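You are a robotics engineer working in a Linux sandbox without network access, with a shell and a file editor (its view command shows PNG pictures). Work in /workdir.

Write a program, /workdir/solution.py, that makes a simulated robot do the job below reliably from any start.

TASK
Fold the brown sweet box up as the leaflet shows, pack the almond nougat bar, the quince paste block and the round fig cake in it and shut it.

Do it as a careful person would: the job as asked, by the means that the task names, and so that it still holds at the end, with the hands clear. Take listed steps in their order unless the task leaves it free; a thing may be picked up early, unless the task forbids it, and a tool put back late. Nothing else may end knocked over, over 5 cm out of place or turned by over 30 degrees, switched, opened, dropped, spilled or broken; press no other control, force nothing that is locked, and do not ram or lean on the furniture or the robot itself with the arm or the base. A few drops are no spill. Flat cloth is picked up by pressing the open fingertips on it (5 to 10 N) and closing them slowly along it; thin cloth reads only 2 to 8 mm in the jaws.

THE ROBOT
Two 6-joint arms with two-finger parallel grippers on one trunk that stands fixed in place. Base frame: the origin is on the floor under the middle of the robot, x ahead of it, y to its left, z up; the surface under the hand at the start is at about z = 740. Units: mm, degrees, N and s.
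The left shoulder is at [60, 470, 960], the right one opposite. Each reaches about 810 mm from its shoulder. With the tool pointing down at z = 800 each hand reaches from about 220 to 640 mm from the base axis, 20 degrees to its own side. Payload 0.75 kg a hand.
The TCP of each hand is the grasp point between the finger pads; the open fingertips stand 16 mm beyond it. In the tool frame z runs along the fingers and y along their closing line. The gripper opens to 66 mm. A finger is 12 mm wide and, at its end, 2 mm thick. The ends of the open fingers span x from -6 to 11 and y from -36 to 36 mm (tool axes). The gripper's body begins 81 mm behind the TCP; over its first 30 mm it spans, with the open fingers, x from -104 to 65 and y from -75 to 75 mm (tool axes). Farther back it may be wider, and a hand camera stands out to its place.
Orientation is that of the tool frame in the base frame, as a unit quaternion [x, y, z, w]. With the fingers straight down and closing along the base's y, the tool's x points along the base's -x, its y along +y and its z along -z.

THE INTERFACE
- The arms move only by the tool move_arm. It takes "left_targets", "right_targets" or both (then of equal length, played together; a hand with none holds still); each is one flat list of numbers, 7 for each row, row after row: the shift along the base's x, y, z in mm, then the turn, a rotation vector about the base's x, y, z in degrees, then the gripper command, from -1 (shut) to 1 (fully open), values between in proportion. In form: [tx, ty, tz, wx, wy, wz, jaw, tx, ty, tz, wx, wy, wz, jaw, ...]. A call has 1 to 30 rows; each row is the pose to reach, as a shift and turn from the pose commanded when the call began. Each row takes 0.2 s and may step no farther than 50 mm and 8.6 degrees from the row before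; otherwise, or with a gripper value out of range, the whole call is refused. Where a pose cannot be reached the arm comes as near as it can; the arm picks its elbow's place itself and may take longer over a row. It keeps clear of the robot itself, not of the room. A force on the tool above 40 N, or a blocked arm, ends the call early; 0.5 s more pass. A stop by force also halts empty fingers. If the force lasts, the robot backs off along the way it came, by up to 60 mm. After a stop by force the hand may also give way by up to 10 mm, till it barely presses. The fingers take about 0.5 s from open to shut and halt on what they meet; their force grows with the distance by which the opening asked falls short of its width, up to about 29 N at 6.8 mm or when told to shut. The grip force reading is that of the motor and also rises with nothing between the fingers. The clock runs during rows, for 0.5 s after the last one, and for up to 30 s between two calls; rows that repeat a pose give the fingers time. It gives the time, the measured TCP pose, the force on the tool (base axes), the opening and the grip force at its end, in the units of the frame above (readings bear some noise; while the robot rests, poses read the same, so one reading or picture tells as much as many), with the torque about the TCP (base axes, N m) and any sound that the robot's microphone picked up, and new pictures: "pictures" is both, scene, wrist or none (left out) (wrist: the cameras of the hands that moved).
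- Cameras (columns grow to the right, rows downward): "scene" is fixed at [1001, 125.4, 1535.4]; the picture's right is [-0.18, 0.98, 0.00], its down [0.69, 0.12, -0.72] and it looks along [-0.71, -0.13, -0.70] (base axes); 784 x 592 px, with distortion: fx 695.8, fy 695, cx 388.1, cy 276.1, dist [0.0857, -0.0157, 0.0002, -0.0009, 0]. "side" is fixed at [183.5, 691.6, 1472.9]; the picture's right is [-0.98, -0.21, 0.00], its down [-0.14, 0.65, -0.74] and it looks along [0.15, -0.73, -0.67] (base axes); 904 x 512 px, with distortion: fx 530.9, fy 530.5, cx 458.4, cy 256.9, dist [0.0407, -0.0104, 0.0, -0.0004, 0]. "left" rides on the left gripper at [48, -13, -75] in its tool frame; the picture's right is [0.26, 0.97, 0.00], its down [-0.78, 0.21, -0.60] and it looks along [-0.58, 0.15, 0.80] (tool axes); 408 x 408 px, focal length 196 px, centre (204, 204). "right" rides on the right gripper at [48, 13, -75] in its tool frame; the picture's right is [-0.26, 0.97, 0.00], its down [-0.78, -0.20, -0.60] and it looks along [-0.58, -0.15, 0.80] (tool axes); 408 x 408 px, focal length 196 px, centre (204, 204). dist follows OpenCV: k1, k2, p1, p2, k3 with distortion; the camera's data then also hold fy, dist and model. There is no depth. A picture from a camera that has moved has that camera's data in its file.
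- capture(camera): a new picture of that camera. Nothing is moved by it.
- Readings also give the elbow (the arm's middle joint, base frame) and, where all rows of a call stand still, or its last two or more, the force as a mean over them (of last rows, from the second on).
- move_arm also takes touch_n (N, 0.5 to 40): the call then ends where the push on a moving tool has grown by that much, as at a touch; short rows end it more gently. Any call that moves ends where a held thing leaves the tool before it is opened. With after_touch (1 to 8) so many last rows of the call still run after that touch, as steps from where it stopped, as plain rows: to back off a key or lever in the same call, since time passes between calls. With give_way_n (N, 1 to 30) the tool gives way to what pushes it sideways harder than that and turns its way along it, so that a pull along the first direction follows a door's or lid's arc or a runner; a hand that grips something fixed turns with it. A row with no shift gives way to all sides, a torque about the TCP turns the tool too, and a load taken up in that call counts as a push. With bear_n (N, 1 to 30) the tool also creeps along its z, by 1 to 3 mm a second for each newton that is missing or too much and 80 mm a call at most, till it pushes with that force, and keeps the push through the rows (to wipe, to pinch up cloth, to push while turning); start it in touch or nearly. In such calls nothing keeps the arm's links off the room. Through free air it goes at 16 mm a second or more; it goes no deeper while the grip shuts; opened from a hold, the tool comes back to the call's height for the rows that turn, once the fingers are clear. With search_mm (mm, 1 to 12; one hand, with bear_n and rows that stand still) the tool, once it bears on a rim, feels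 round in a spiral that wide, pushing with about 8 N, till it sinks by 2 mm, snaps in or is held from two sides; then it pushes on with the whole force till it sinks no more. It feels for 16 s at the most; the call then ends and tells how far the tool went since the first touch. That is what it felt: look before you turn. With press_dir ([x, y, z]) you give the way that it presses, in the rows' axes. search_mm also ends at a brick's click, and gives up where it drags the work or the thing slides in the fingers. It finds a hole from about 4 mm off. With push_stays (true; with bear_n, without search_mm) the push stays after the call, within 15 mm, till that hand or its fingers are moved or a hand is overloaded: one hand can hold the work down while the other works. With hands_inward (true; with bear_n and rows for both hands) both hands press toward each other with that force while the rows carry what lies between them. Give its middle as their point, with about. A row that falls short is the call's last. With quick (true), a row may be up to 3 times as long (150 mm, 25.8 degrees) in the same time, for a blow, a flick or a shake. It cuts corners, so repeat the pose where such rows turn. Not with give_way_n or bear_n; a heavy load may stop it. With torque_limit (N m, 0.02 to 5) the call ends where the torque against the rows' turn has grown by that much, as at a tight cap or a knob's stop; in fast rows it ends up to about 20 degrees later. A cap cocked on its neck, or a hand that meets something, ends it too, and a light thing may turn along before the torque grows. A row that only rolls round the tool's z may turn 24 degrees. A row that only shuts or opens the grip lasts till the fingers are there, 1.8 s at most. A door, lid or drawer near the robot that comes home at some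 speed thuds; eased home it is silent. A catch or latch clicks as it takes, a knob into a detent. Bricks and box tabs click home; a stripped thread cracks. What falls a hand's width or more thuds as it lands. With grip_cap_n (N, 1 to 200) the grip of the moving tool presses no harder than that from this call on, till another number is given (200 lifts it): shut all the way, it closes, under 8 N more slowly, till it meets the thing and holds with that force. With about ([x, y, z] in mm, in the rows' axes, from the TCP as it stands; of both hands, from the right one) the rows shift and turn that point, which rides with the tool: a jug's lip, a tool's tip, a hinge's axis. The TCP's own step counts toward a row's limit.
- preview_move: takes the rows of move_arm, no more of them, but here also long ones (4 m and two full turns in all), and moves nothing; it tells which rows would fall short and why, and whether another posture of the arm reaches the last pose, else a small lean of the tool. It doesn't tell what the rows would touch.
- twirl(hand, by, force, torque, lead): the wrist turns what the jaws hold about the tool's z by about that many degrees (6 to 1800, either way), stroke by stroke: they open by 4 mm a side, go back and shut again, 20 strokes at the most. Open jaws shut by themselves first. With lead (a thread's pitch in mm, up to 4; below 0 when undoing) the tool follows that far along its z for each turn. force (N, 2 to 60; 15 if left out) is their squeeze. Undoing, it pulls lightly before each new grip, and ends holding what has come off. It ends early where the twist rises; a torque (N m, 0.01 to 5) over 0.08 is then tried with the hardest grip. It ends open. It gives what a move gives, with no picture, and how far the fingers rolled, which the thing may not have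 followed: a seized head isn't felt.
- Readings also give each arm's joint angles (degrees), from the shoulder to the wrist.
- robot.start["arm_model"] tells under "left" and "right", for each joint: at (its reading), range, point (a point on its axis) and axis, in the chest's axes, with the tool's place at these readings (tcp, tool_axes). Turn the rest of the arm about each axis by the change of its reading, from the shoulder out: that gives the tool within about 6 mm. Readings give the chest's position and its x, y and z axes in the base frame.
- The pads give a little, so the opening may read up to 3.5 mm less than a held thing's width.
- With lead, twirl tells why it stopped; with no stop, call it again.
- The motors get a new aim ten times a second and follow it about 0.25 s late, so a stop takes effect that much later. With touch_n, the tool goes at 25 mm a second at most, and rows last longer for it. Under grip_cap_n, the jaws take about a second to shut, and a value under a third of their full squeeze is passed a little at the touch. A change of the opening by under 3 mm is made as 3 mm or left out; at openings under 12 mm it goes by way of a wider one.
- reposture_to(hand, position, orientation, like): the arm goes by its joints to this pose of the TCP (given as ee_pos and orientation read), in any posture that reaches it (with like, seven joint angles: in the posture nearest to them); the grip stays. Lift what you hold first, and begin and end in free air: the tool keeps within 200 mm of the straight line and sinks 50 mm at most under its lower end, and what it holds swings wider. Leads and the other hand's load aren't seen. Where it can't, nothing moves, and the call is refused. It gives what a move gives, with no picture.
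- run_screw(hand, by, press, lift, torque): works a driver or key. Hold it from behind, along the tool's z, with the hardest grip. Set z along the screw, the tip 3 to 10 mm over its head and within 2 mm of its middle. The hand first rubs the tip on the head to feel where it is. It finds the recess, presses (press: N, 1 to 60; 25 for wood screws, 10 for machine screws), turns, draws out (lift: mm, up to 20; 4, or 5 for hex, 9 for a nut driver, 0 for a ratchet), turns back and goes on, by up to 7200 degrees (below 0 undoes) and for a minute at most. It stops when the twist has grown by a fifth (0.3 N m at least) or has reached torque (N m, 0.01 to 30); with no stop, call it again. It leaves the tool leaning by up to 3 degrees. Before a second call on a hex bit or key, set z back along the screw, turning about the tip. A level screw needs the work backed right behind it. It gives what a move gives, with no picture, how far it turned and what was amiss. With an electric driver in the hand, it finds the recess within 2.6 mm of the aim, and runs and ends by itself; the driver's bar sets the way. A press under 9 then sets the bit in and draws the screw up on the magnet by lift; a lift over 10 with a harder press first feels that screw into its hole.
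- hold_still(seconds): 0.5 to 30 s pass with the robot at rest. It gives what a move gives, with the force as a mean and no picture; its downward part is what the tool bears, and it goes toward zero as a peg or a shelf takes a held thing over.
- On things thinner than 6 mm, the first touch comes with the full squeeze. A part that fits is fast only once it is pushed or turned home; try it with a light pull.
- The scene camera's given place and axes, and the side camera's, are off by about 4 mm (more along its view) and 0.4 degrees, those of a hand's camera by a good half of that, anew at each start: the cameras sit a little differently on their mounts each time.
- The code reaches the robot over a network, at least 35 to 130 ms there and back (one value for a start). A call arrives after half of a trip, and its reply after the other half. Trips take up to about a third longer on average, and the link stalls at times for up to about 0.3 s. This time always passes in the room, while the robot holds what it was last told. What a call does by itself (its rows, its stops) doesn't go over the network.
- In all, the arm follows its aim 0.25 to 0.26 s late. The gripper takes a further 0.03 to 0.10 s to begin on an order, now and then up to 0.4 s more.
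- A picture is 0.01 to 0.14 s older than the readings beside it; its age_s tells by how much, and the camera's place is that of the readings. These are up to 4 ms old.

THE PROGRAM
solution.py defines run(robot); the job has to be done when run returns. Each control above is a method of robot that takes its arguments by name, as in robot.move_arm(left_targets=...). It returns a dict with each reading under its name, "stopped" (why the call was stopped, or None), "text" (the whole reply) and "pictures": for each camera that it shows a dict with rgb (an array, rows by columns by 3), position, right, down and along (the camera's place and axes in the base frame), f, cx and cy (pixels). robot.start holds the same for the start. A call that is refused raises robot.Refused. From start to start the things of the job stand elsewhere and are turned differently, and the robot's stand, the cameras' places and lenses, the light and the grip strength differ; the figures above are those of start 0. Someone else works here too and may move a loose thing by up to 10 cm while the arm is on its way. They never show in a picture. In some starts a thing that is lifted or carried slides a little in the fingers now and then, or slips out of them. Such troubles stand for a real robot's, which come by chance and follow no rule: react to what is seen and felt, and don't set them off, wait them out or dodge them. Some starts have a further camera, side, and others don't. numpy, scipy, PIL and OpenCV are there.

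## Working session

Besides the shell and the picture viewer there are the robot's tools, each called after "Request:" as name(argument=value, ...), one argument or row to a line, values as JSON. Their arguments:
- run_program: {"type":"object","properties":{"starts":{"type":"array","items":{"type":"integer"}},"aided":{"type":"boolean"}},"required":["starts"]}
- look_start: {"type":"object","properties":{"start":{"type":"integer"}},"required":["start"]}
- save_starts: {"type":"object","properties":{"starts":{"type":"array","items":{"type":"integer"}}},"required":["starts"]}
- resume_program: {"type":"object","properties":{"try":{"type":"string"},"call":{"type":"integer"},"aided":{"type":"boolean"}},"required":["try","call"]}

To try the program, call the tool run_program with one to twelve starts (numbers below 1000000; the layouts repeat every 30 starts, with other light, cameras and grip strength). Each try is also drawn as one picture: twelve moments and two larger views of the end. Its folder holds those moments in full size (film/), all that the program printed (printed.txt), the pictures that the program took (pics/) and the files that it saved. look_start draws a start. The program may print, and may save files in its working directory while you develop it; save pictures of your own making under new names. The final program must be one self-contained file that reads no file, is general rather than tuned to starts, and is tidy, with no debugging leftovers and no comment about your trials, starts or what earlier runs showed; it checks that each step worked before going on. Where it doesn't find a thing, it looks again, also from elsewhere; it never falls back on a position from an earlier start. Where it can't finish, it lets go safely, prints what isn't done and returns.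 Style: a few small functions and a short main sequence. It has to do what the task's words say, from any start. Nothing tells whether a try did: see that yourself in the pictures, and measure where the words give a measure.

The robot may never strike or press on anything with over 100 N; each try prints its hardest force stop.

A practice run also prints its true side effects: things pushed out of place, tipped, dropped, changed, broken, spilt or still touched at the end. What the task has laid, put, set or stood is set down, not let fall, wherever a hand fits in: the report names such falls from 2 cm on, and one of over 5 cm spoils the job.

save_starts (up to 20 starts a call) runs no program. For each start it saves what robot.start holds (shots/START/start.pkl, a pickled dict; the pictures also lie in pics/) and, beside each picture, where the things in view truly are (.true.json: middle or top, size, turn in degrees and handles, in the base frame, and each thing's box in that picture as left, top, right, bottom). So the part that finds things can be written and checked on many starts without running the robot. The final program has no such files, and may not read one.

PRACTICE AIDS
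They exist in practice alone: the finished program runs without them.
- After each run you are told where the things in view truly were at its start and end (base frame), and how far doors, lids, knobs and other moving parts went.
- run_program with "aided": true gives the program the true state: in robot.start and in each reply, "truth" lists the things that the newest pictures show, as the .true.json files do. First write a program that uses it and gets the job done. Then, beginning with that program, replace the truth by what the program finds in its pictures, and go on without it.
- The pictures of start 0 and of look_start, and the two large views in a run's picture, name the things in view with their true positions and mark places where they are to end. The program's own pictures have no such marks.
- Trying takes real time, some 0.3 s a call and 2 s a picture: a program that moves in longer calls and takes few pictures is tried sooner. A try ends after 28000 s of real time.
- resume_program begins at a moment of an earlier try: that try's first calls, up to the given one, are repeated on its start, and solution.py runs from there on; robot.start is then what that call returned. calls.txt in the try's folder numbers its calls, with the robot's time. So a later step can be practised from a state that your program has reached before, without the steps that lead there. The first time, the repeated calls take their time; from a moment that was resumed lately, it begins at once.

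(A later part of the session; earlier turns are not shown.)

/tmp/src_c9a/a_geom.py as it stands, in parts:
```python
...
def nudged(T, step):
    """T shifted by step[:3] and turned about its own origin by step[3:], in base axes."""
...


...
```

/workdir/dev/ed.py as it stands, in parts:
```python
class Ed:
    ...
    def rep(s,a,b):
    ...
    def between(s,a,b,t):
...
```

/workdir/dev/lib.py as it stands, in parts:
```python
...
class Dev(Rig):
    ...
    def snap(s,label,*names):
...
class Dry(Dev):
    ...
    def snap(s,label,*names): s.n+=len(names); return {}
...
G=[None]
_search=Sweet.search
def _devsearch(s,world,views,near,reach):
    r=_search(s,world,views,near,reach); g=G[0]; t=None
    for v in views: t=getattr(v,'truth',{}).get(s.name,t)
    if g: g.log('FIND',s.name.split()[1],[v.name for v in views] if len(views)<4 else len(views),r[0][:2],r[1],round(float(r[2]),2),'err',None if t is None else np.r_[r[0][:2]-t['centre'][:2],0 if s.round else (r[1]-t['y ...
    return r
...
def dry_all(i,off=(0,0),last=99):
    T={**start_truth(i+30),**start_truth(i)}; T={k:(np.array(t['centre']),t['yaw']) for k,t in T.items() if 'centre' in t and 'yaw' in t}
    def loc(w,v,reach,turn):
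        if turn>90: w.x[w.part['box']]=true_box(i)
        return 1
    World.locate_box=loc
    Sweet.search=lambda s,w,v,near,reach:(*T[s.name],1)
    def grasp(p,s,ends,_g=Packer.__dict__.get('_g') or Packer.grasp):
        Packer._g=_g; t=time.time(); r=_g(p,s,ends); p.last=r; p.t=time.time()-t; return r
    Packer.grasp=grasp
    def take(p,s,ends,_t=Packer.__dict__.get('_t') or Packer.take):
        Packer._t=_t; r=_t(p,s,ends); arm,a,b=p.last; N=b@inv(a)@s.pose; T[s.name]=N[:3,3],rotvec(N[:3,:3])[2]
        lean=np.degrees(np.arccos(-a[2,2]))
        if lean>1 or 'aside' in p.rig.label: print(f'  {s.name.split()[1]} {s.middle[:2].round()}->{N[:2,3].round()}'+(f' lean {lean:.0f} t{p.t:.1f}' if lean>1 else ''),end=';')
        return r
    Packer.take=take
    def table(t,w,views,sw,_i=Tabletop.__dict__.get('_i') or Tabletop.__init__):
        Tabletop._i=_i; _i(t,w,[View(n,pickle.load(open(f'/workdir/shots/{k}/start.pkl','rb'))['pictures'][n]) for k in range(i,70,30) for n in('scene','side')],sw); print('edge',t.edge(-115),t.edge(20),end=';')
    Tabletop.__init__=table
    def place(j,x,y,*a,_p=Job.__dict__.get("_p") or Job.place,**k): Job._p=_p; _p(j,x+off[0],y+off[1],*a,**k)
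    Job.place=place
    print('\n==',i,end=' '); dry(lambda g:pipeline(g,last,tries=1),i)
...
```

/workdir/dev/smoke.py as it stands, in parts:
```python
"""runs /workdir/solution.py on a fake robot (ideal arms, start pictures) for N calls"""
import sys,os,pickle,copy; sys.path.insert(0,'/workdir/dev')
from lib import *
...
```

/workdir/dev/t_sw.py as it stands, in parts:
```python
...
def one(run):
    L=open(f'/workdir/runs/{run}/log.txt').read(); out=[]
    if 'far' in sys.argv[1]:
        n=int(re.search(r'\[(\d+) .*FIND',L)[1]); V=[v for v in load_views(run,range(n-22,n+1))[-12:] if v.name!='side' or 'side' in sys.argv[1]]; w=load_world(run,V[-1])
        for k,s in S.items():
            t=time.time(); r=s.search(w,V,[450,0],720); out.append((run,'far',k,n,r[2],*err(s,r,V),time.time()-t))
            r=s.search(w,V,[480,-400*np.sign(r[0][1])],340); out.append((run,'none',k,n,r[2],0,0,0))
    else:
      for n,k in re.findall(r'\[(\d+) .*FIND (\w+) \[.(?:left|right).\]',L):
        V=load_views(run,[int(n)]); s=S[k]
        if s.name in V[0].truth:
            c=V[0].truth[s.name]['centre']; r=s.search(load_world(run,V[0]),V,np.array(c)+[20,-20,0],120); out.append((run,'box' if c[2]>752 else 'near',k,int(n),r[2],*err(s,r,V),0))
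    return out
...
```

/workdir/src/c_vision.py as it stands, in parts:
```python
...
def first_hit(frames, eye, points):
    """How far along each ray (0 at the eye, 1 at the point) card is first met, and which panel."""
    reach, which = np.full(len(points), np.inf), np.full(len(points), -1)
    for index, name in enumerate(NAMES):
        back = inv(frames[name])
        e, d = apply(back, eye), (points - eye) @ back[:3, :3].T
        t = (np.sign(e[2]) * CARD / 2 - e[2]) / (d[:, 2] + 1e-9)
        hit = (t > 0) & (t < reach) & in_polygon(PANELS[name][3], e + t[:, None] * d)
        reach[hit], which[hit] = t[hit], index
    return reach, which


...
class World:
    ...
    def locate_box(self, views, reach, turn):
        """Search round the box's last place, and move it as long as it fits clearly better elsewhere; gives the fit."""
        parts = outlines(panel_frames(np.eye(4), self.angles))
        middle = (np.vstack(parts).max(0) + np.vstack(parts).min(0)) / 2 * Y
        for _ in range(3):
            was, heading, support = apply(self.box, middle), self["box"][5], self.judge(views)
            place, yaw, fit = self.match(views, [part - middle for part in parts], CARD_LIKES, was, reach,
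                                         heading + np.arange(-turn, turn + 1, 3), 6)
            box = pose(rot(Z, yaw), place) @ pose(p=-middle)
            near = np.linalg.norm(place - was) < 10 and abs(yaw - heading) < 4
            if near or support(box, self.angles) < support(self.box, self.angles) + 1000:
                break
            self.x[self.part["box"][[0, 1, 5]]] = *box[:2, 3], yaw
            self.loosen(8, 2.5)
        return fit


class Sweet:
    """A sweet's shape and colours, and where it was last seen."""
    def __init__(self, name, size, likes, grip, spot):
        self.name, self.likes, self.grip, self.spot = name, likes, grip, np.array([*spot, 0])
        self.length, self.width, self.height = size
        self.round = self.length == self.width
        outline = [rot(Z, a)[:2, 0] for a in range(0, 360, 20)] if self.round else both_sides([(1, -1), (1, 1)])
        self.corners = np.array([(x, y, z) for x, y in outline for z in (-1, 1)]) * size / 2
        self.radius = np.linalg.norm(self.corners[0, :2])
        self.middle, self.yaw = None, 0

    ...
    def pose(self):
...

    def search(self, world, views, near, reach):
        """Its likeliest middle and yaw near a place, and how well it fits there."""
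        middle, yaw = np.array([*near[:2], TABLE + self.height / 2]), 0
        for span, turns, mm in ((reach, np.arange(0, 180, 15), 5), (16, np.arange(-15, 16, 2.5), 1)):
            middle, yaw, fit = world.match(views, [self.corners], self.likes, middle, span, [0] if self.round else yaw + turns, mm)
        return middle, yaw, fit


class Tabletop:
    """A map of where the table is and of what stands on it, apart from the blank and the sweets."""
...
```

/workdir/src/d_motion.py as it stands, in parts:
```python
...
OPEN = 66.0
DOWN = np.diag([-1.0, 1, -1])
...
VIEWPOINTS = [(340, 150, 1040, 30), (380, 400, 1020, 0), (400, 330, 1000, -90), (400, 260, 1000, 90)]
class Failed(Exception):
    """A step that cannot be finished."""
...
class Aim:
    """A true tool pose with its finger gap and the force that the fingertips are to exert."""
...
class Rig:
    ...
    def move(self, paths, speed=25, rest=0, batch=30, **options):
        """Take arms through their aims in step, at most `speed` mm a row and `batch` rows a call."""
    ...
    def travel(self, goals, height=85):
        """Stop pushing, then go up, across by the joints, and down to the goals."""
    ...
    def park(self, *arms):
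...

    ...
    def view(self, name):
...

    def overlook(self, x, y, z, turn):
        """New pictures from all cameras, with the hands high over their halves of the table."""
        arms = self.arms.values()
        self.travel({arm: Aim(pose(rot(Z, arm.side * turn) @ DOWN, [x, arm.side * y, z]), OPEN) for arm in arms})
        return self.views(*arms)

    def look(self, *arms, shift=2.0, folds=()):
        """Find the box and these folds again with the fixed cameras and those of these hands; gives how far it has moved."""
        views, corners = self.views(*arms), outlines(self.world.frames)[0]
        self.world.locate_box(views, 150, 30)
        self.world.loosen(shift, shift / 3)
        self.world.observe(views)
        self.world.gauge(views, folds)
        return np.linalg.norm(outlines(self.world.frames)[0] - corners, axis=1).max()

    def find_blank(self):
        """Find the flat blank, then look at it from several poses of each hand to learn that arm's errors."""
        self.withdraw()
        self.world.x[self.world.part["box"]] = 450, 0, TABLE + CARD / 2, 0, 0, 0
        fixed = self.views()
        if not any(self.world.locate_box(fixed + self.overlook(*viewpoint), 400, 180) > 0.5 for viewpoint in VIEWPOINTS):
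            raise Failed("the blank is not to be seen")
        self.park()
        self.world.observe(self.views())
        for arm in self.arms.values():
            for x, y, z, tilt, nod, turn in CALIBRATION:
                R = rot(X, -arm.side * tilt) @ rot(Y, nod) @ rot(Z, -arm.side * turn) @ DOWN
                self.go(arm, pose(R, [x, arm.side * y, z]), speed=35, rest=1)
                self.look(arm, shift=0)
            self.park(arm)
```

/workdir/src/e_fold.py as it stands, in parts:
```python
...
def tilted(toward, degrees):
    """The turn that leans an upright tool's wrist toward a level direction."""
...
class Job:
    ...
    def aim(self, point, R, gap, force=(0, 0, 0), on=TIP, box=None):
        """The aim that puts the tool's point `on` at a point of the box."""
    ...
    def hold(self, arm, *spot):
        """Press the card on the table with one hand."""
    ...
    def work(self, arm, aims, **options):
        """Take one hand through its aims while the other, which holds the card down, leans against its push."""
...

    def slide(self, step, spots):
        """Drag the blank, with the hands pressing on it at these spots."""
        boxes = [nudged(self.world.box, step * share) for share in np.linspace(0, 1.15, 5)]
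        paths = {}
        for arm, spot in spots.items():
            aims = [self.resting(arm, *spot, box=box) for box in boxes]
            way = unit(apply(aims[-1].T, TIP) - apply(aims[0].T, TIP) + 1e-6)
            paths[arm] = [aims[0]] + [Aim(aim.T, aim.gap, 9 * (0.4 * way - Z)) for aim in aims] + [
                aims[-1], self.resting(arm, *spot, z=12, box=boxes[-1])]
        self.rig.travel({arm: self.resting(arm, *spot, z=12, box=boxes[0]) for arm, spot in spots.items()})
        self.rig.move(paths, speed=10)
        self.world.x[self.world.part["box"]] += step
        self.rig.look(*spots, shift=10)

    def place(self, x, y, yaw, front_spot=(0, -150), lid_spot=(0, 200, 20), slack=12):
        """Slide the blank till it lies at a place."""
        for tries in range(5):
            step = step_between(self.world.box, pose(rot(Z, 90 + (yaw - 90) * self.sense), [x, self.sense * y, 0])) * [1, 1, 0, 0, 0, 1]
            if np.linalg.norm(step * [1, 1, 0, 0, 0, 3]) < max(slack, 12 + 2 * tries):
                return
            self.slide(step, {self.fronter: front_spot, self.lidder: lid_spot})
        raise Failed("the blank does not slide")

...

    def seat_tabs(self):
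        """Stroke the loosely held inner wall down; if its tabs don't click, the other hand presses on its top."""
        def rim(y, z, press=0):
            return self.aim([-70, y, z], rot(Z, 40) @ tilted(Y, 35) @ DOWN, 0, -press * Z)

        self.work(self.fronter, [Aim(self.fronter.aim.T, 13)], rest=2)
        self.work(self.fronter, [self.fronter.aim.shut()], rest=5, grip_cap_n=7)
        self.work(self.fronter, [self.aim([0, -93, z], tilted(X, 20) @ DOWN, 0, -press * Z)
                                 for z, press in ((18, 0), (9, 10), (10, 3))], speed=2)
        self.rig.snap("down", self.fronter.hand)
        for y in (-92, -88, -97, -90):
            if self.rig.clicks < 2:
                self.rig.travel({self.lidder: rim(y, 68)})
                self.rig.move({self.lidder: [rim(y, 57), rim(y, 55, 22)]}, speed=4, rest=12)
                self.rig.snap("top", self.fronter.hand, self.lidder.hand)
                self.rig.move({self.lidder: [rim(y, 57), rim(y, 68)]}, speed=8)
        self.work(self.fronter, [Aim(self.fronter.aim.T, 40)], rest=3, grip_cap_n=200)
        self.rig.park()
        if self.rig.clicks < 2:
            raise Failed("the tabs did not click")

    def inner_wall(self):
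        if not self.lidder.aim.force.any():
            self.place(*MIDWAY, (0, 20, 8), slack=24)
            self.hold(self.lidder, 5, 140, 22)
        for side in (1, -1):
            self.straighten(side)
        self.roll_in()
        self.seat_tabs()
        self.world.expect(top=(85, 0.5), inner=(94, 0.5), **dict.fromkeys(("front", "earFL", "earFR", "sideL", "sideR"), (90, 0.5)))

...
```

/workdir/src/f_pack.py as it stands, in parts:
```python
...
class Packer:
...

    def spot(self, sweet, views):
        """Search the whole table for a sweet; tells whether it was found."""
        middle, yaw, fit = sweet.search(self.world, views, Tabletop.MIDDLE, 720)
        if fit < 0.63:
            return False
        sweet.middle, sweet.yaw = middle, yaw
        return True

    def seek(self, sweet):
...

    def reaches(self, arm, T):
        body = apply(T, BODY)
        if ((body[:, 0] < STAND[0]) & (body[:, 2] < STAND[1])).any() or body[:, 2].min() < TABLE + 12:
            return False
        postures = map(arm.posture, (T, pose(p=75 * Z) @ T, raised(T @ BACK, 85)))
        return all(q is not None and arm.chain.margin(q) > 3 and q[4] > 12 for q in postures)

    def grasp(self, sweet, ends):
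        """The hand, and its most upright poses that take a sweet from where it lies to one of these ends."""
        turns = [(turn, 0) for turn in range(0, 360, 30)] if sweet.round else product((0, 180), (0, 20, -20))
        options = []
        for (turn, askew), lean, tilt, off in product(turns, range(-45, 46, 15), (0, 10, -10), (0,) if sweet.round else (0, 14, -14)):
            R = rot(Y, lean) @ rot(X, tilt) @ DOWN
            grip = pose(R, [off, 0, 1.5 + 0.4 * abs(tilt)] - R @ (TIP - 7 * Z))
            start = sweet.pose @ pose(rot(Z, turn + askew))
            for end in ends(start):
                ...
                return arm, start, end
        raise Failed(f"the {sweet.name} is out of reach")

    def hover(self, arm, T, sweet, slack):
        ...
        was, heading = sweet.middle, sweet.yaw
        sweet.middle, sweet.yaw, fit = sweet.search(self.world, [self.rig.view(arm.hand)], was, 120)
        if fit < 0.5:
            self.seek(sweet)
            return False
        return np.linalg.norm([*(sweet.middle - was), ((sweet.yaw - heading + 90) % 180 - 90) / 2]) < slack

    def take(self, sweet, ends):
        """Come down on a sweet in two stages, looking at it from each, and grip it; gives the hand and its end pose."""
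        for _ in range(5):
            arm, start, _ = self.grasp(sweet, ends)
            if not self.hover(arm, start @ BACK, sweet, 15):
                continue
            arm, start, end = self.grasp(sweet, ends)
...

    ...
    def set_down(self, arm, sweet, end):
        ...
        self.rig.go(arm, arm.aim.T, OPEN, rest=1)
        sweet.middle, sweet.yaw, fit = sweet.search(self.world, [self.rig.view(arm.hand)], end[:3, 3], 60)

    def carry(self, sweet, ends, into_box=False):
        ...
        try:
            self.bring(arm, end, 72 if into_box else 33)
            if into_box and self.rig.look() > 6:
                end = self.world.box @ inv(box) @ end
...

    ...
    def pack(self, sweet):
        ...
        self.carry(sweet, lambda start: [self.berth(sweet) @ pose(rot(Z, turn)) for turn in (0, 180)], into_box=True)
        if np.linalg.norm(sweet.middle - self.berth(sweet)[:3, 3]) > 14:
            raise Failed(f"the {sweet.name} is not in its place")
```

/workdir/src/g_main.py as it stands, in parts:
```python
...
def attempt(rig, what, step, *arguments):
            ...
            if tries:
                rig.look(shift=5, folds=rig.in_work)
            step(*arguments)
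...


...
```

```bash
cd /workdir && cat > /tmp/ed5.py <<'E'
import sys; sys.path.insert(0,'/workdir/dev')
from ed import Ed
with Ed('src/e_fold.py') as e:
    e.between('    def seat_tabs(self','    def inner_wall(','''    def seat_tabs(self):
        """Stroke the loosely held inner wall down; if its tabs don't click, the other hand presses on its top as well."""
        H, F = self.lidder, self.fronter

        def stroke(z, press, roll=20):
            return self.aim([0, -93, z], tilted(X, roll) @ DOWN, 0, -press * Z)

        def rim(y, z, press=0):
            return self.aim([-70, y, z], rot(Z, 40) @ tilted(Y, 35) @ DOWN, 0, -press * Z)

        self.work(F, [F.aim], rest=4, grip_cap_n=7)
        self.work(F, [stroke(18, 0), stroke(9, 10), stroke(10, 3)], speed=2)
        self.rig.snap("down", F.hand)
        for y in (-92, -88, -97, -90):
            if self.rig.clicks < 2:
                self.rig.travel({H: rim(y, 68)})
                self.rig.move({H: [rim(y, 57), rim(y, 55, 22)]}, speed=4)
                self.rig.move({H: [H.aim] * 2, F: [stroke(9, 8, 32), stroke(10, 3)]}, speed=1, rest=6)
                self.rig.snap("top", F.hand)
                self.rig.move({H: [rim(y, 57), rim(y, 68)]}, speed=8)
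        if self.rig.clicks < 2:
            self.hold(H, 5, 140, 22)
            raise Failed("the tabs did not click")
        self.work(F, [Aim(F.aim.T, 40)], rest=3, grip_cap_n=200)
        self.rig.park()

''')
    e.rep('''    def slide(self, step, spots):
        """Drag the blank, with the hands pressing on it at these spots."""
        boxes = [nudged(self.world.box, step * share) for share in np.linspace(0, 1.15, 5)]''','''    def slide(self, step, slip, spots):
        """Drag the blank, with the hands pressing on it at these spots and going farther by the share that they slip."""
        boxes = [nudged(self.world.box, step * share) for share in np.linspace(0, 1 + slip, 5)]''')
    e.rep('''            if np.linalg.norm(step * [1, 1, 0, 0, 0, 3]) < max(slack, 12 + 2 * tries):
                return
            self.slide(step, {''','''            miss = np.linalg.norm(step * [1, 1, 0, 0, 0, 3])
            if miss < max(slack, 12 + 2 * tries):
                return
            self.slide(step, 0.15 + 5 * tries / miss, {''')
with Ed('src/d_motion.py') as e:
    e.between('    def overlook(self','    def look(self','''    def perch(self, viewpoint=VIEWPOINTS[0]):
        """Take both hands high over their halves of the table; gives them."""
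        arms, (x, y, z, turn) = self.arms.values(), viewpoint
        self.travel({arm: Aim(pose(rot(Z, arm.side * turn) @ DOWN, [x, arm.side * y, z]), OPEN) for arm in arms}, 110)
        return arms

''')
    e.rep("self.world.locate_box(fixed + self.overlook(*viewpoint), 400, 180)","self.world.locate_box(fixed + self.views(*self.perch(viewpoint)), 400, 180)")
with Ed('src/g_main.py') as e:
    e.rep("rig.look(shift=5, folds=rig.in_work)","rig.look(*rig.perch(), shift=5, folds=rig.in_work)\n                rig.park()")
with Ed('src/f_pack.py') as e:
    e.between('    def spot(self','    def reaches(','''    def seek(self, *sweets):
        """Search the whole table for these sweets, from every viewpoint; gives the pictures."""
        views = [view for viewpoint in VIEWPOINTS[::-1] for view in self.rig.views(*self.rig.perch(viewpoint))]
        self.rig.park()
        for sweet in sweets:
            if sweet.search(self.world, views, Tabletop.MIDDLE, 720) < 0.56:
                raise Failed(f"the {sweet.name} is not to be seen")
        return views

    def survey(self):
        self.table = Tabletop(self.world, [view for view in self.seek(*self.sweets) if view.name in HANDS], self.sweets)

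''')
    e.rep('''        raise Failed(f"the {sweet.name} is out of reach")''','''        sweet.lost = True
        raise Failed(f"the {sweet.name} is out of reach")''')
    e.rep('''        sweet.middle, sweet.yaw, fit = sweet.search(self.world, [self.rig.view(arm.hand)], was, 120)
        if fit < 0.5:
            self.seek(sweet)
            return False
        return np''','''        sweet.search(self.world, [self.rig.view(arm.hand)], was, 120)
        return not sweet.lost and np''')
    e.rep('''        for _ in range(5):
            arm, start, _ =''','''        for _ in range(5):
            if sweet.lost:
                self.seek(sweet)
            arm, start, _ =''')
    e.rep("sweet.middle, sweet.yaw, fit = sweet.search(self.world, [self.rig.view(arm.hand)], end[:3, 3], 60)","sweet.search(self.world, [self.rig.view(arm.hand)], end[:3, 3], 60)")
    e.rep("into_box and self.rig.look() > 6","into_box and self.rig.look(arm) > 6")
    e.rep('''        self.rig.park()
        self.rig.look()
''','''        self.rig.look(*self.rig.perch())
        self.rig.park()
''')
    e.rep("if np.linalg.norm(sweet.middle - self.berth","if sweet.lost or np.linalg.norm(sweet.middle - self.berth")
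with Ed('src/c_vision.py') as e:
    e.rep("self.middle, self.yaw = None, 0","self.middle, self.yaw, self.lost = None, 0, True")
    e.rep('"""Its likeliest middle and yaw near a place, and how well it fits there."""','"""Take its likeliest middle and yaw near a place; gives how well it fits there."""')
    e.rep("        return middle, yaw, fit\n\n\nclass Table","        self.middle, self.yaw, self.lost = middle, yaw, fit < 0.5\n        return fit\n\n\nclass Table")
with Ed('dev/lib.py') as e:
    e.rep("r=_search(s,world,views,near,reach); g=G[0]; t=None","f=_search(s,world,views,near,reach); r=s.middle,s.yaw,f; g=G[0]; t=None")
    e.rep("    return r\nSweet.search=_devsearch","    return f\nSweet.search=_devsearch\ndef search3(s,*a): f=s.search(*a); return s.middle,s.yaw,f")
    e.rep("    Sweet.search=lambda s,w,v,near,reach:(*T[s.name],1)","    def srch(s,*a): s.middle,s.yaw=T[s.name]; s.lost=False; return 1\n    Sweet.search=srch")
with Ed('dev/t_sw.py') as e:
    e.rep("s.search(","search3(s,")
E
python /tmp/ed5.py; python dev/smoke.py 90 2 | tail -1; python dev/t_dry.py 0,0 0 9 | grep -v B:lid | cut -c1-150; cat dev/t_find.py | head -20
```

```text
smoke ok 91

== 0 edge 134.0 154.0;  fig [471. 348.]->[520. 380.];  paste [ 409. -382.]->[ 410. -420.];  nougat [ 261. -377.]->[ 280. -440.] lean 15 t0.1;dry 259 r
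dry 263 rolling in the inner wall l [-49. 376. 178.] q [ 18.  -7. 123.   0.  63.  17.] {'hands': 19}
dry 337 folding the near wing r [88. 64. 33.] q [ 39.  39.  92.  36.  30. 112.] {'rB:top': 5, 'rB:inner': 5}
dry ok 497

== 9 edge 202.0 206.0;  fig [516. 361.]->[520. 410.];  nougat [ 319. -450.]->[ 320. -500.];dry 245 rolling in the inner wall r [ 72. -96.  61.] q [ 69
dry 249 rolling in the inner wall l [  48. -386.  178.] q [ 17.  -7. 123.  -0.  63.  17.] {'hands': 19}
dry 323 folding the near wing l [-88.  64.  33.] q [ 39.  39.  92.  36.  30. 112.] {'lB:top': 5, 'lB:inner': 5}
dry ok 482
import sys; sys.path.insert(0,'/workdir/dev')
from lib import *
def prism(outline,h): return [np.array([(x,y,z) for x,y in outline for z in(-h/2,h/2)],float)]
S={'almond nougat bar':(prism(both_sides([(57.5,-21),(57.5,21)]),20),[0,-1,-1,1,-1,-1],180),'quince paste block':(prism(both_sides([(37.5,-24),(37.5,24)]),22),[0,-1,-1,0,1,-1],180),'round fig cake':(prism([(27*np.cos(a),27*np.sin(a)) for a in np.arange(16)*np.pi/8],22),[0,-1,-1,.3,-1,1.5],1)}
cams=sys.argv[1].split(','); t0=time.time(); R={k:[] for k in list(S)+['blank']}
for i in range(130):
    s=pickle.load(open(f'shots/{i}/start.pkl','rb')); T=start_truth(i); b=true_box(i)
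    w=World({h:Chain(s,h) for h in HANDS}); V=[View(n,s['pictures'][n]) for n in cams]
    parts=[np.c_[p[3],np.zeros(len(p[3]))]-[0,82,0] for p in PANELS.values()]
    c,yaw,f=w.match(V,parts,[0,-1,1,-.5,0,-1],np.array([450,0,743.]),350,range(0,360,5),8)
    o=c-rot(Z,yaw)@[0,82,0]; e=np.linalg.norm((o-b[:3])[:2]); ey=(yaw-b[5]+180)%360-180
    w.reset(w.part['box'],[*o[:2],741.5,0,0,yaw],[8,8,.3,.05,.05,2.5]); w.observe(V); d=(w['box']-b+180)%360-180
    R['blank'].append((i,f,e,ey,np.hypot(*d[:2]),d[5]))
    for k,(parts,likes,sym) in S.items():
        c,yaw,f0=w.match(V,parts,likes,np.array([450,0,751.]),720,range(0,sym,15),5)
        c,yaw,f=w.match(V,parts,likes,c,20,range(0,sym,5),2)
        R[k].append((i,f,np.linalg.norm((c-T[k]['centre'])[:2]),(yaw-T[k]['yaw']+90)%180-90 if sym>1 else 0,f0))
for k,r in R.items():
    r=np.array(r); bad=(r[:,2]>22)|(np.abs(r[:,3])>15)
    print(k,'fit pct',np.percentile(r[~bad,1]*100,[0,5,20,50]),'err',np.percentile(np.abs(r[~bad,2:]),[50,100],axis=0).T.tolist() and np.percentile(np.abs(r[~bad,2:]),[50,100],axis=0).T.ravel(),'bad',[(int(x[0]),round(float(x[1]),2),round(x[2]),round(x[3])) for x in r[bad]])
```

```bash
cd /workdir && ls && ls src dev && wc -l src/*.py && cat dev/build.py && cat dev/stub.py && cat dev/stub_noside.py
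```

```text
dev
m1.png
pics
runs
shots
solution.py
src
start0
dev:
__pycache__
an1.pkl
an1.py
an10.py
an2.py
an3.py
an4.py
an5.py
an6.py
an7.py
an8.py
an9.py
build.py
cls.py
col.py
e.sh
ed.py
ev.sh
fit0.py
gather.py
gs.py
kin.py
l.sh
last.sh
lib.py
model.py
mont.py
s.sh
scan.py
show.py
smoke.py
stub.py
stub_noside.py
t_back.py
t_dry.py
t_find.py
t_in.py
t_loc.py
t_look.py
t_reach.py
t_rim.py
t_scan.py
t_sw.py
top.py
tr.py
util.py
v.py

src:
a_geom.py
b_model.py
c_vision.py
d_motion.py
e_fold.py
f_pack.py
g_main.py
  125 src/a_geom.py
   91 src/b_model.py
  371 src/c_vision.py
  229 src/d_motion.py
  364 src/e_fold.py
  152 src/f_pack.py
   48 src/g_main.py
 1380 total
import glob,re,sys
s=''.join(open(f).read().rstrip('\n')+'\n\n\n' for f in sorted(glob.glob('/workdir/src/[a-y]_*.py')))
s=''.join(l for l in s.splitlines(True) if 'rig.snap(' not in l and 'view.tally' not in l).rstrip('\n')+'\n'
open('/workdir/'+(sys.argv[1] if len(sys.argv)>1 else 'solution.py'),'w').write(s); print(s.count('\n'),'lines')
import sys; sys.path.insert(0,'/workdir/dev')
from lib import *
def run(robot): guard(robot, pipeline)
import sys; sys.path.insert(0,'/workdir/dev')
from lib import *
def f(g):
    g.fixed=['scene']; pipeline(g)
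def run(robot): guard(robot, f)
```

```bash
cd /workdir && cp dev/stub_noside.py solution.py && python dev/smoke.py 2>&1 | tail -3 && python dev/t_dry.py 0,0 0 9 | grep -v B:lid | tail -8; cat src/g_main.py; cat src/f_pack.py
```

```text
smoke ok 71
dry 263 rolling in the inner wall l [-49. 376. 178.] q [ 18.  -7. 123.   0.  63.  17.] {'hands': 19}
dry 337 folding the near wing r [88. 64. 33.] q [ 39.  39.  92.  36.  30. 112.] {'rB:top': 5, 'rB:inner': 5}
dry ok 497

== 9 edge 202.0 206.0;  fig [516. 361.]->[520. 410.];  nougat [ 319. -450.]->[ 320. -500.];dry 245 rolling in the inner wall r [ 72. -96.  61.] q [ 69.  42.  82. -26.  24. 130.] {'llim': 3, 'lB:inner': 4}
dry 249 rolling in the inner wall l [  48. -386.  178.] q [ 17.  -7. 123.  -0.  63.  17.] {'hands': 19}
dry 323 folding the near wing l [-88.  64.  33.] q [ 39.  39.  92.  36.  30. 112.] {'lB:top': 5, 'lB:inner': 5}
dry ok 482
# ------------------------------------------------------------------ the job


def steps(rig, packer):
    """The job's steps in their order: what each does, its function and its arguments."""
    yield "finding the blank", rig.find_blank
    yield "finding the sweets", packer.survey
    for sweet in packer.sweets:
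        yield f"setting the {sweet.name} aside", packer.set_aside, sweet
    job = Job(rig, packer.table)
    yield "raising the far side wall", job.side_wall, 1
    yield "raising the near side wall", job.side_wall, -1
    yield "turning in the front ears", job.ears, -1
    yield "turning in the back ears", job.ears, 1
    yield "raising the front wall", job.front_wall
    yield "rolling in the inner wall", job.inner_wall
    yield "raising the back wall", job.back_wall
    yield "folding the far wing", job.wing, 1
    yield "folding the near wing", job.wing, -1
    yield "folding the flap", job.flap
    yield "bringing the box between the hands", job.place, 362, 0, 0, (0, -20, 20), (0, 260, 20)
    for sweet in packer.sweets:
        yield f"packing the {sweet.name}", packer.pack, sweet
    yield "shutting the lid", job.shut


def attempt(rig, what, step, *arguments):
    """Do a step, clearing the hands and looking anew after each failure; tells whether it got done."""
    for tries in range(4):
        try:
            if tries:
                rig.look(*rig.perch(), shift=5, folds=rig.in_work)
                rig.park()
            step(*arguments)
            return True
        except (Failed, rig.robot.Refused) as trouble:
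            print(f"While {what}: {trouble}.")
            rig.withdraw()
    return False


def run(robot):
    rig = Rig(robot)
    for what, *step in steps(rig, Packer(rig)):
        if not attempt(rig, what, *step):
            print(f"Not done: {what}, and all that comes after it.")
            return
    print("The box is folded, packed and shut.")
# ------------------------------------------------------------------ the sweets

BODY = np.array([(x, side * y, z) for side in (1, -1) for x, y, z in (
    (-36, 76, -76), (22, 76, -76), (-110, 22, -88), (-110, 22, -135), (60, 23, -72), (-33, 62, -42), (28, 62, -42))])
STAND = 210, 858  # the gripper's body keeps beyond this x or above this z
BACK = pose(p=-70 * Z)  # from a grip to where the hand's camera shows all of the sweet


class Packer:
    """Finds the sweets and moves them."""

    def __init__(self, rig):
        self.rig, self.world, self.table = rig, rig.world, None
        self.sweets = [
            Sweet("round fig cake", (54, 54, 22), [0, -1, -1, 0.3, -1, 1.5], 4, (-28, 47)),
            Sweet("quince paste block", (75, 48, 22), [0, -1, -1, 0, 1, -1], 5.5, (-30, -33)),
            Sweet("almond nougat bar", (115, 42, 20), [0, -1, -1, 1, -1, -1], 5.5, (34, 0)),
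        ]

    def seek(self, *sweets):
        """Search the whole table for these sweets, from every viewpoint; gives the pictures."""
        views = [view for viewpoint in VIEWPOINTS[::-1] for view in self.rig.views(*self.rig.perch(viewpoint))]
        self.rig.park()
        for sweet in sweets:
            if sweet.search(self.world, views, Tabletop.MIDDLE, 720) < 0.56:
                raise Failed(f"the {sweet.name} is not to be seen")
        return views

    def survey(self):
        self.table = Tabletop(self.world, [view for view in self.seek(*self.sweets) if view.name in HANDS], self.sweets)

    def reaches(self, arm, T):
        body = apply(T, BODY)
        if ((body[:, 0] < STAND[0]) & (body[:, 2] < STAND[1])).any() or body[:, 2].min() < TABLE + 12:
            return False
        postures = map(arm.posture, (T, pose(p=75 * Z) @ T, raised(T @ BACK, 85)))
        return all(q is not None and arm.chain.margin(q) > 3 and q[4] > 12 for q in postures)

    def grasp(self, sweet, ends):
        """The hand, and its most upright poses that take a sweet from where it lies to one of these ends."""
        turns = [(turn, 0) for turn in range(0, 360, 30)] if sweet.round else product((0, 180), (0, 20, -20))
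        options = []
        for (turn, askew), lean, tilt, off in product(turns, range(-45, 46, 15), (0, 10, -10), (0,) if sweet.round else (0, 14, -14)):
            R = rot(Y, lean) @ rot(X, tilt) @ DOWN
            grip = pose(R, [off, 0, 1.5 + 0.4 * abs(tilt)] - R @ (TIP - 7 * Z))
            start = sweet.pose @ pose(rot(Z, turn + askew))
            for end in ends(start):
                body = np.vstack([apply(T @ grip, BODY) for T in (start, end)])
                clash = max(0, (self.table.depth[self.table.cells(body)] - 0.15 * (body[:, 2] - TABLE)).max())
                cost = abs(lean) + 2.5 * abs(tilt) + 2 * abs(askew) + 2 * abs(off) + 3 * clash - 2 * start[:3, 0] @ end[:3, 0]
                options.append((cost, start @ grip, end @ grip))
        arm = self.rig.arms["left" if sweet.middle[1] > 0 else "right"]
        for _, start, end in sorted(options, key=lambda option: option[0]):
            if self.reaches(arm, start) and self.reaches(arm, end):
                return arm, start, end
        sweet.lost = True
        raise Failed(f"the {sweet.name} is out of reach")

    def hover(self, arm, T, sweet, slack):
        """Look at a sweet from a pose over it; tells whether it still lies where it was last seen."""
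        self.rig.travel({arm: Aim(T, OPEN)})
        was, heading = sweet.middle, sweet.yaw
        sweet.search(self.world, [self.rig.view(arm.hand)], was, 120)
        return not sweet.lost and np.linalg.norm([*(sweet.middle - was), ((sweet.yaw - heading + 90) % 180 - 90) / 2]) < slack

    def take(self, sweet, ends):
        """Come down on a sweet in two stages, looking at it from each, and grip it; gives the hand and its end pose."""
        for _ in range(5):
            if sweet.lost:
                self.seek(sweet)
            arm, start, _ = self.grasp(sweet, ends)
            if not self.hover(arm, start @ BACK, sweet, 15):
                continue
            arm, start, end = self.grasp(sweet, ends)
            if self.hover(arm, pose(p=28 * Z) @ start, sweet, 8):
                self.rig.go(arm, start, speed=8)
                self.rig.go(arm, start, 0, rest=9, grip_cap_n=sweet.grip)
                if abs(arm.width - sweet.width + 2) < 7:
                    return arm, end
                self.rig.go(arm, start, OPEN, rest=3)
        raise Failed(f"the {sweet.name} could not be gripped")

    def bring(self, arm, end, height):
        """Lift what a hand holds and take it over its end pose, keeping it low till it nears the box."""
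        low = pose(p=28 * Z) @ arm.aim.T
        self.rig.go(arm, low, speed=8)
        way = [pose(p=share * (end - low)[:3, 3] * [1, 1, 0]) @ low for share in np.linspace(0, 1, 20)]
        card = cv2.convexHull(np.float32(np.vstack(outlines(self.world.frames))[:, :2]))
        clear = takewhile(lambda T: cv2.pointPolygonTest(card, T[:2, 3].tolist(), True) < -85 and self.reaches(arm, T), way)
        self.rig.travel({arm: Aim([low, *clear][-1], 0)}, 0)
        self.rig.travel({arm: Aim(raised(end, height), 0)}, height)

    def set_down(self, arm, sweet, end):
        self.rig.go(arm, pose(p=22 * Z) @ end)
        self.rig.go(arm, pose(p=-Z) @ end, speed=6, rest=1)
        if arm.width < sweet.width - 9:
            raise Failed(f"the {sweet.name} slipped out")
        self.rig.go(arm, arm.aim.T, min(sweet.width + 12, OPEN), rest=3)
        self.rig.go(arm, pose(p=70 * Z) @ end, speed=12, grip_cap_n=200)
        self.rig.go(arm, arm.aim.T, OPEN, rest=1)
        sweet.search(self.world, [self.rig.view(arm.hand)], end[:3, 3], 60)

    def carry(self, sweet, ends, into_box=False):
        """Move a sweet; if that goes wrong while it is still held, put it back."""
        arm, end = self.take(sweet, ends)
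        start, box = arm.aim.T, self.world.box
        try:
            self.bring(arm, end, 72 if into_box else 33)
            if into_box and self.rig.look(arm) > 6:
                end = self.world.box @ inv(box) @ end
                self.rig.travel({arm: Aim(raised(end, 72), 0)}, 72)
            self.set_down(arm, sweet, end)
        except Failed:
            self.rig.wait(1.5)
            sweet.middle = np.array([*arm.true[:2, 3], sweet.middle[2]])
            if abs(arm.width - sweet.width + 2) < 7:
                self.rig.travel({arm: Aim(pose(p=22 * Z) @ start, 0)}, 72)
                self.set_down(arm, sweet, start)
            raise

    def set_aside(self, sweet):
        """Move a sweet out of the strip in which the blank is worked, to where it is easy to reach."""
        def spare(points):
            x, y = points[..., 0], points[..., 1]
            lidward = y * np.sign(self.world.box[0, 0])
            apart = np.max([-365 - lidward, lidward - 425, x - 570, np.minimum(x - 480, lidward - 340)], 0) - sweet.radius
            return np.min([apart, 560 - np.hypot(x - 60, np.abs(y) - 470), x - 265], 0)

        if spare(sweet.middle) > -10:
            return
        points = np.stack(np.meshgrid(range(200, 700, 10), range(-700, 700, 10), sweet.middle[2:]), -1).reshape(-1, 3)
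        points = points[points[:, 1] * sweet.middle[1] > 0]
        room = np.min([spare(points), self.table.room[self.table.cells(points)] - sweet.radius - 20] + [
            np.linalg.norm(points - other.middle, axis=1) - other.radius - sweet.radius - 15
            for other in self.sweets if other is not sweet], 0)
        goal = points[np.argmax(10 * np.minimum(room, 10) - np.linalg.norm(points - sweet.middle, axis=1))]
        self.carry(sweet, lambda start: [pose(rot(Z, turn) @ start[:3, :3], goal) for turn in (0, 60, -60)])

    def berth(self, sweet):
        """The pose in the box that a sweet is to have."""
        box = self.world.box
        turn = rot(Z, self.world["box"][5] + (0 if box[0, 0] > 0 else 180))
        return pose(turn @ rot(Z, 90), apply(box, [0, 3, (CARD + sweet.height) / 2]) + turn @ sweet.spot)

    def pack(self, sweet):
        self.rig.look(*self.rig.perch())
        self.rig.park()
        self.carry(sweet, lambda start: [self.berth(sweet) @ pose(rot(Z, turn)) for turn in (0, 180)], into_box=True)
        if sweet.lost or np.linalg.norm(sweet.middle - self.berth(sweet)[:3, 3]) > 14:
            raise Failed(f"the {sweet.name} is not in its place")
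```

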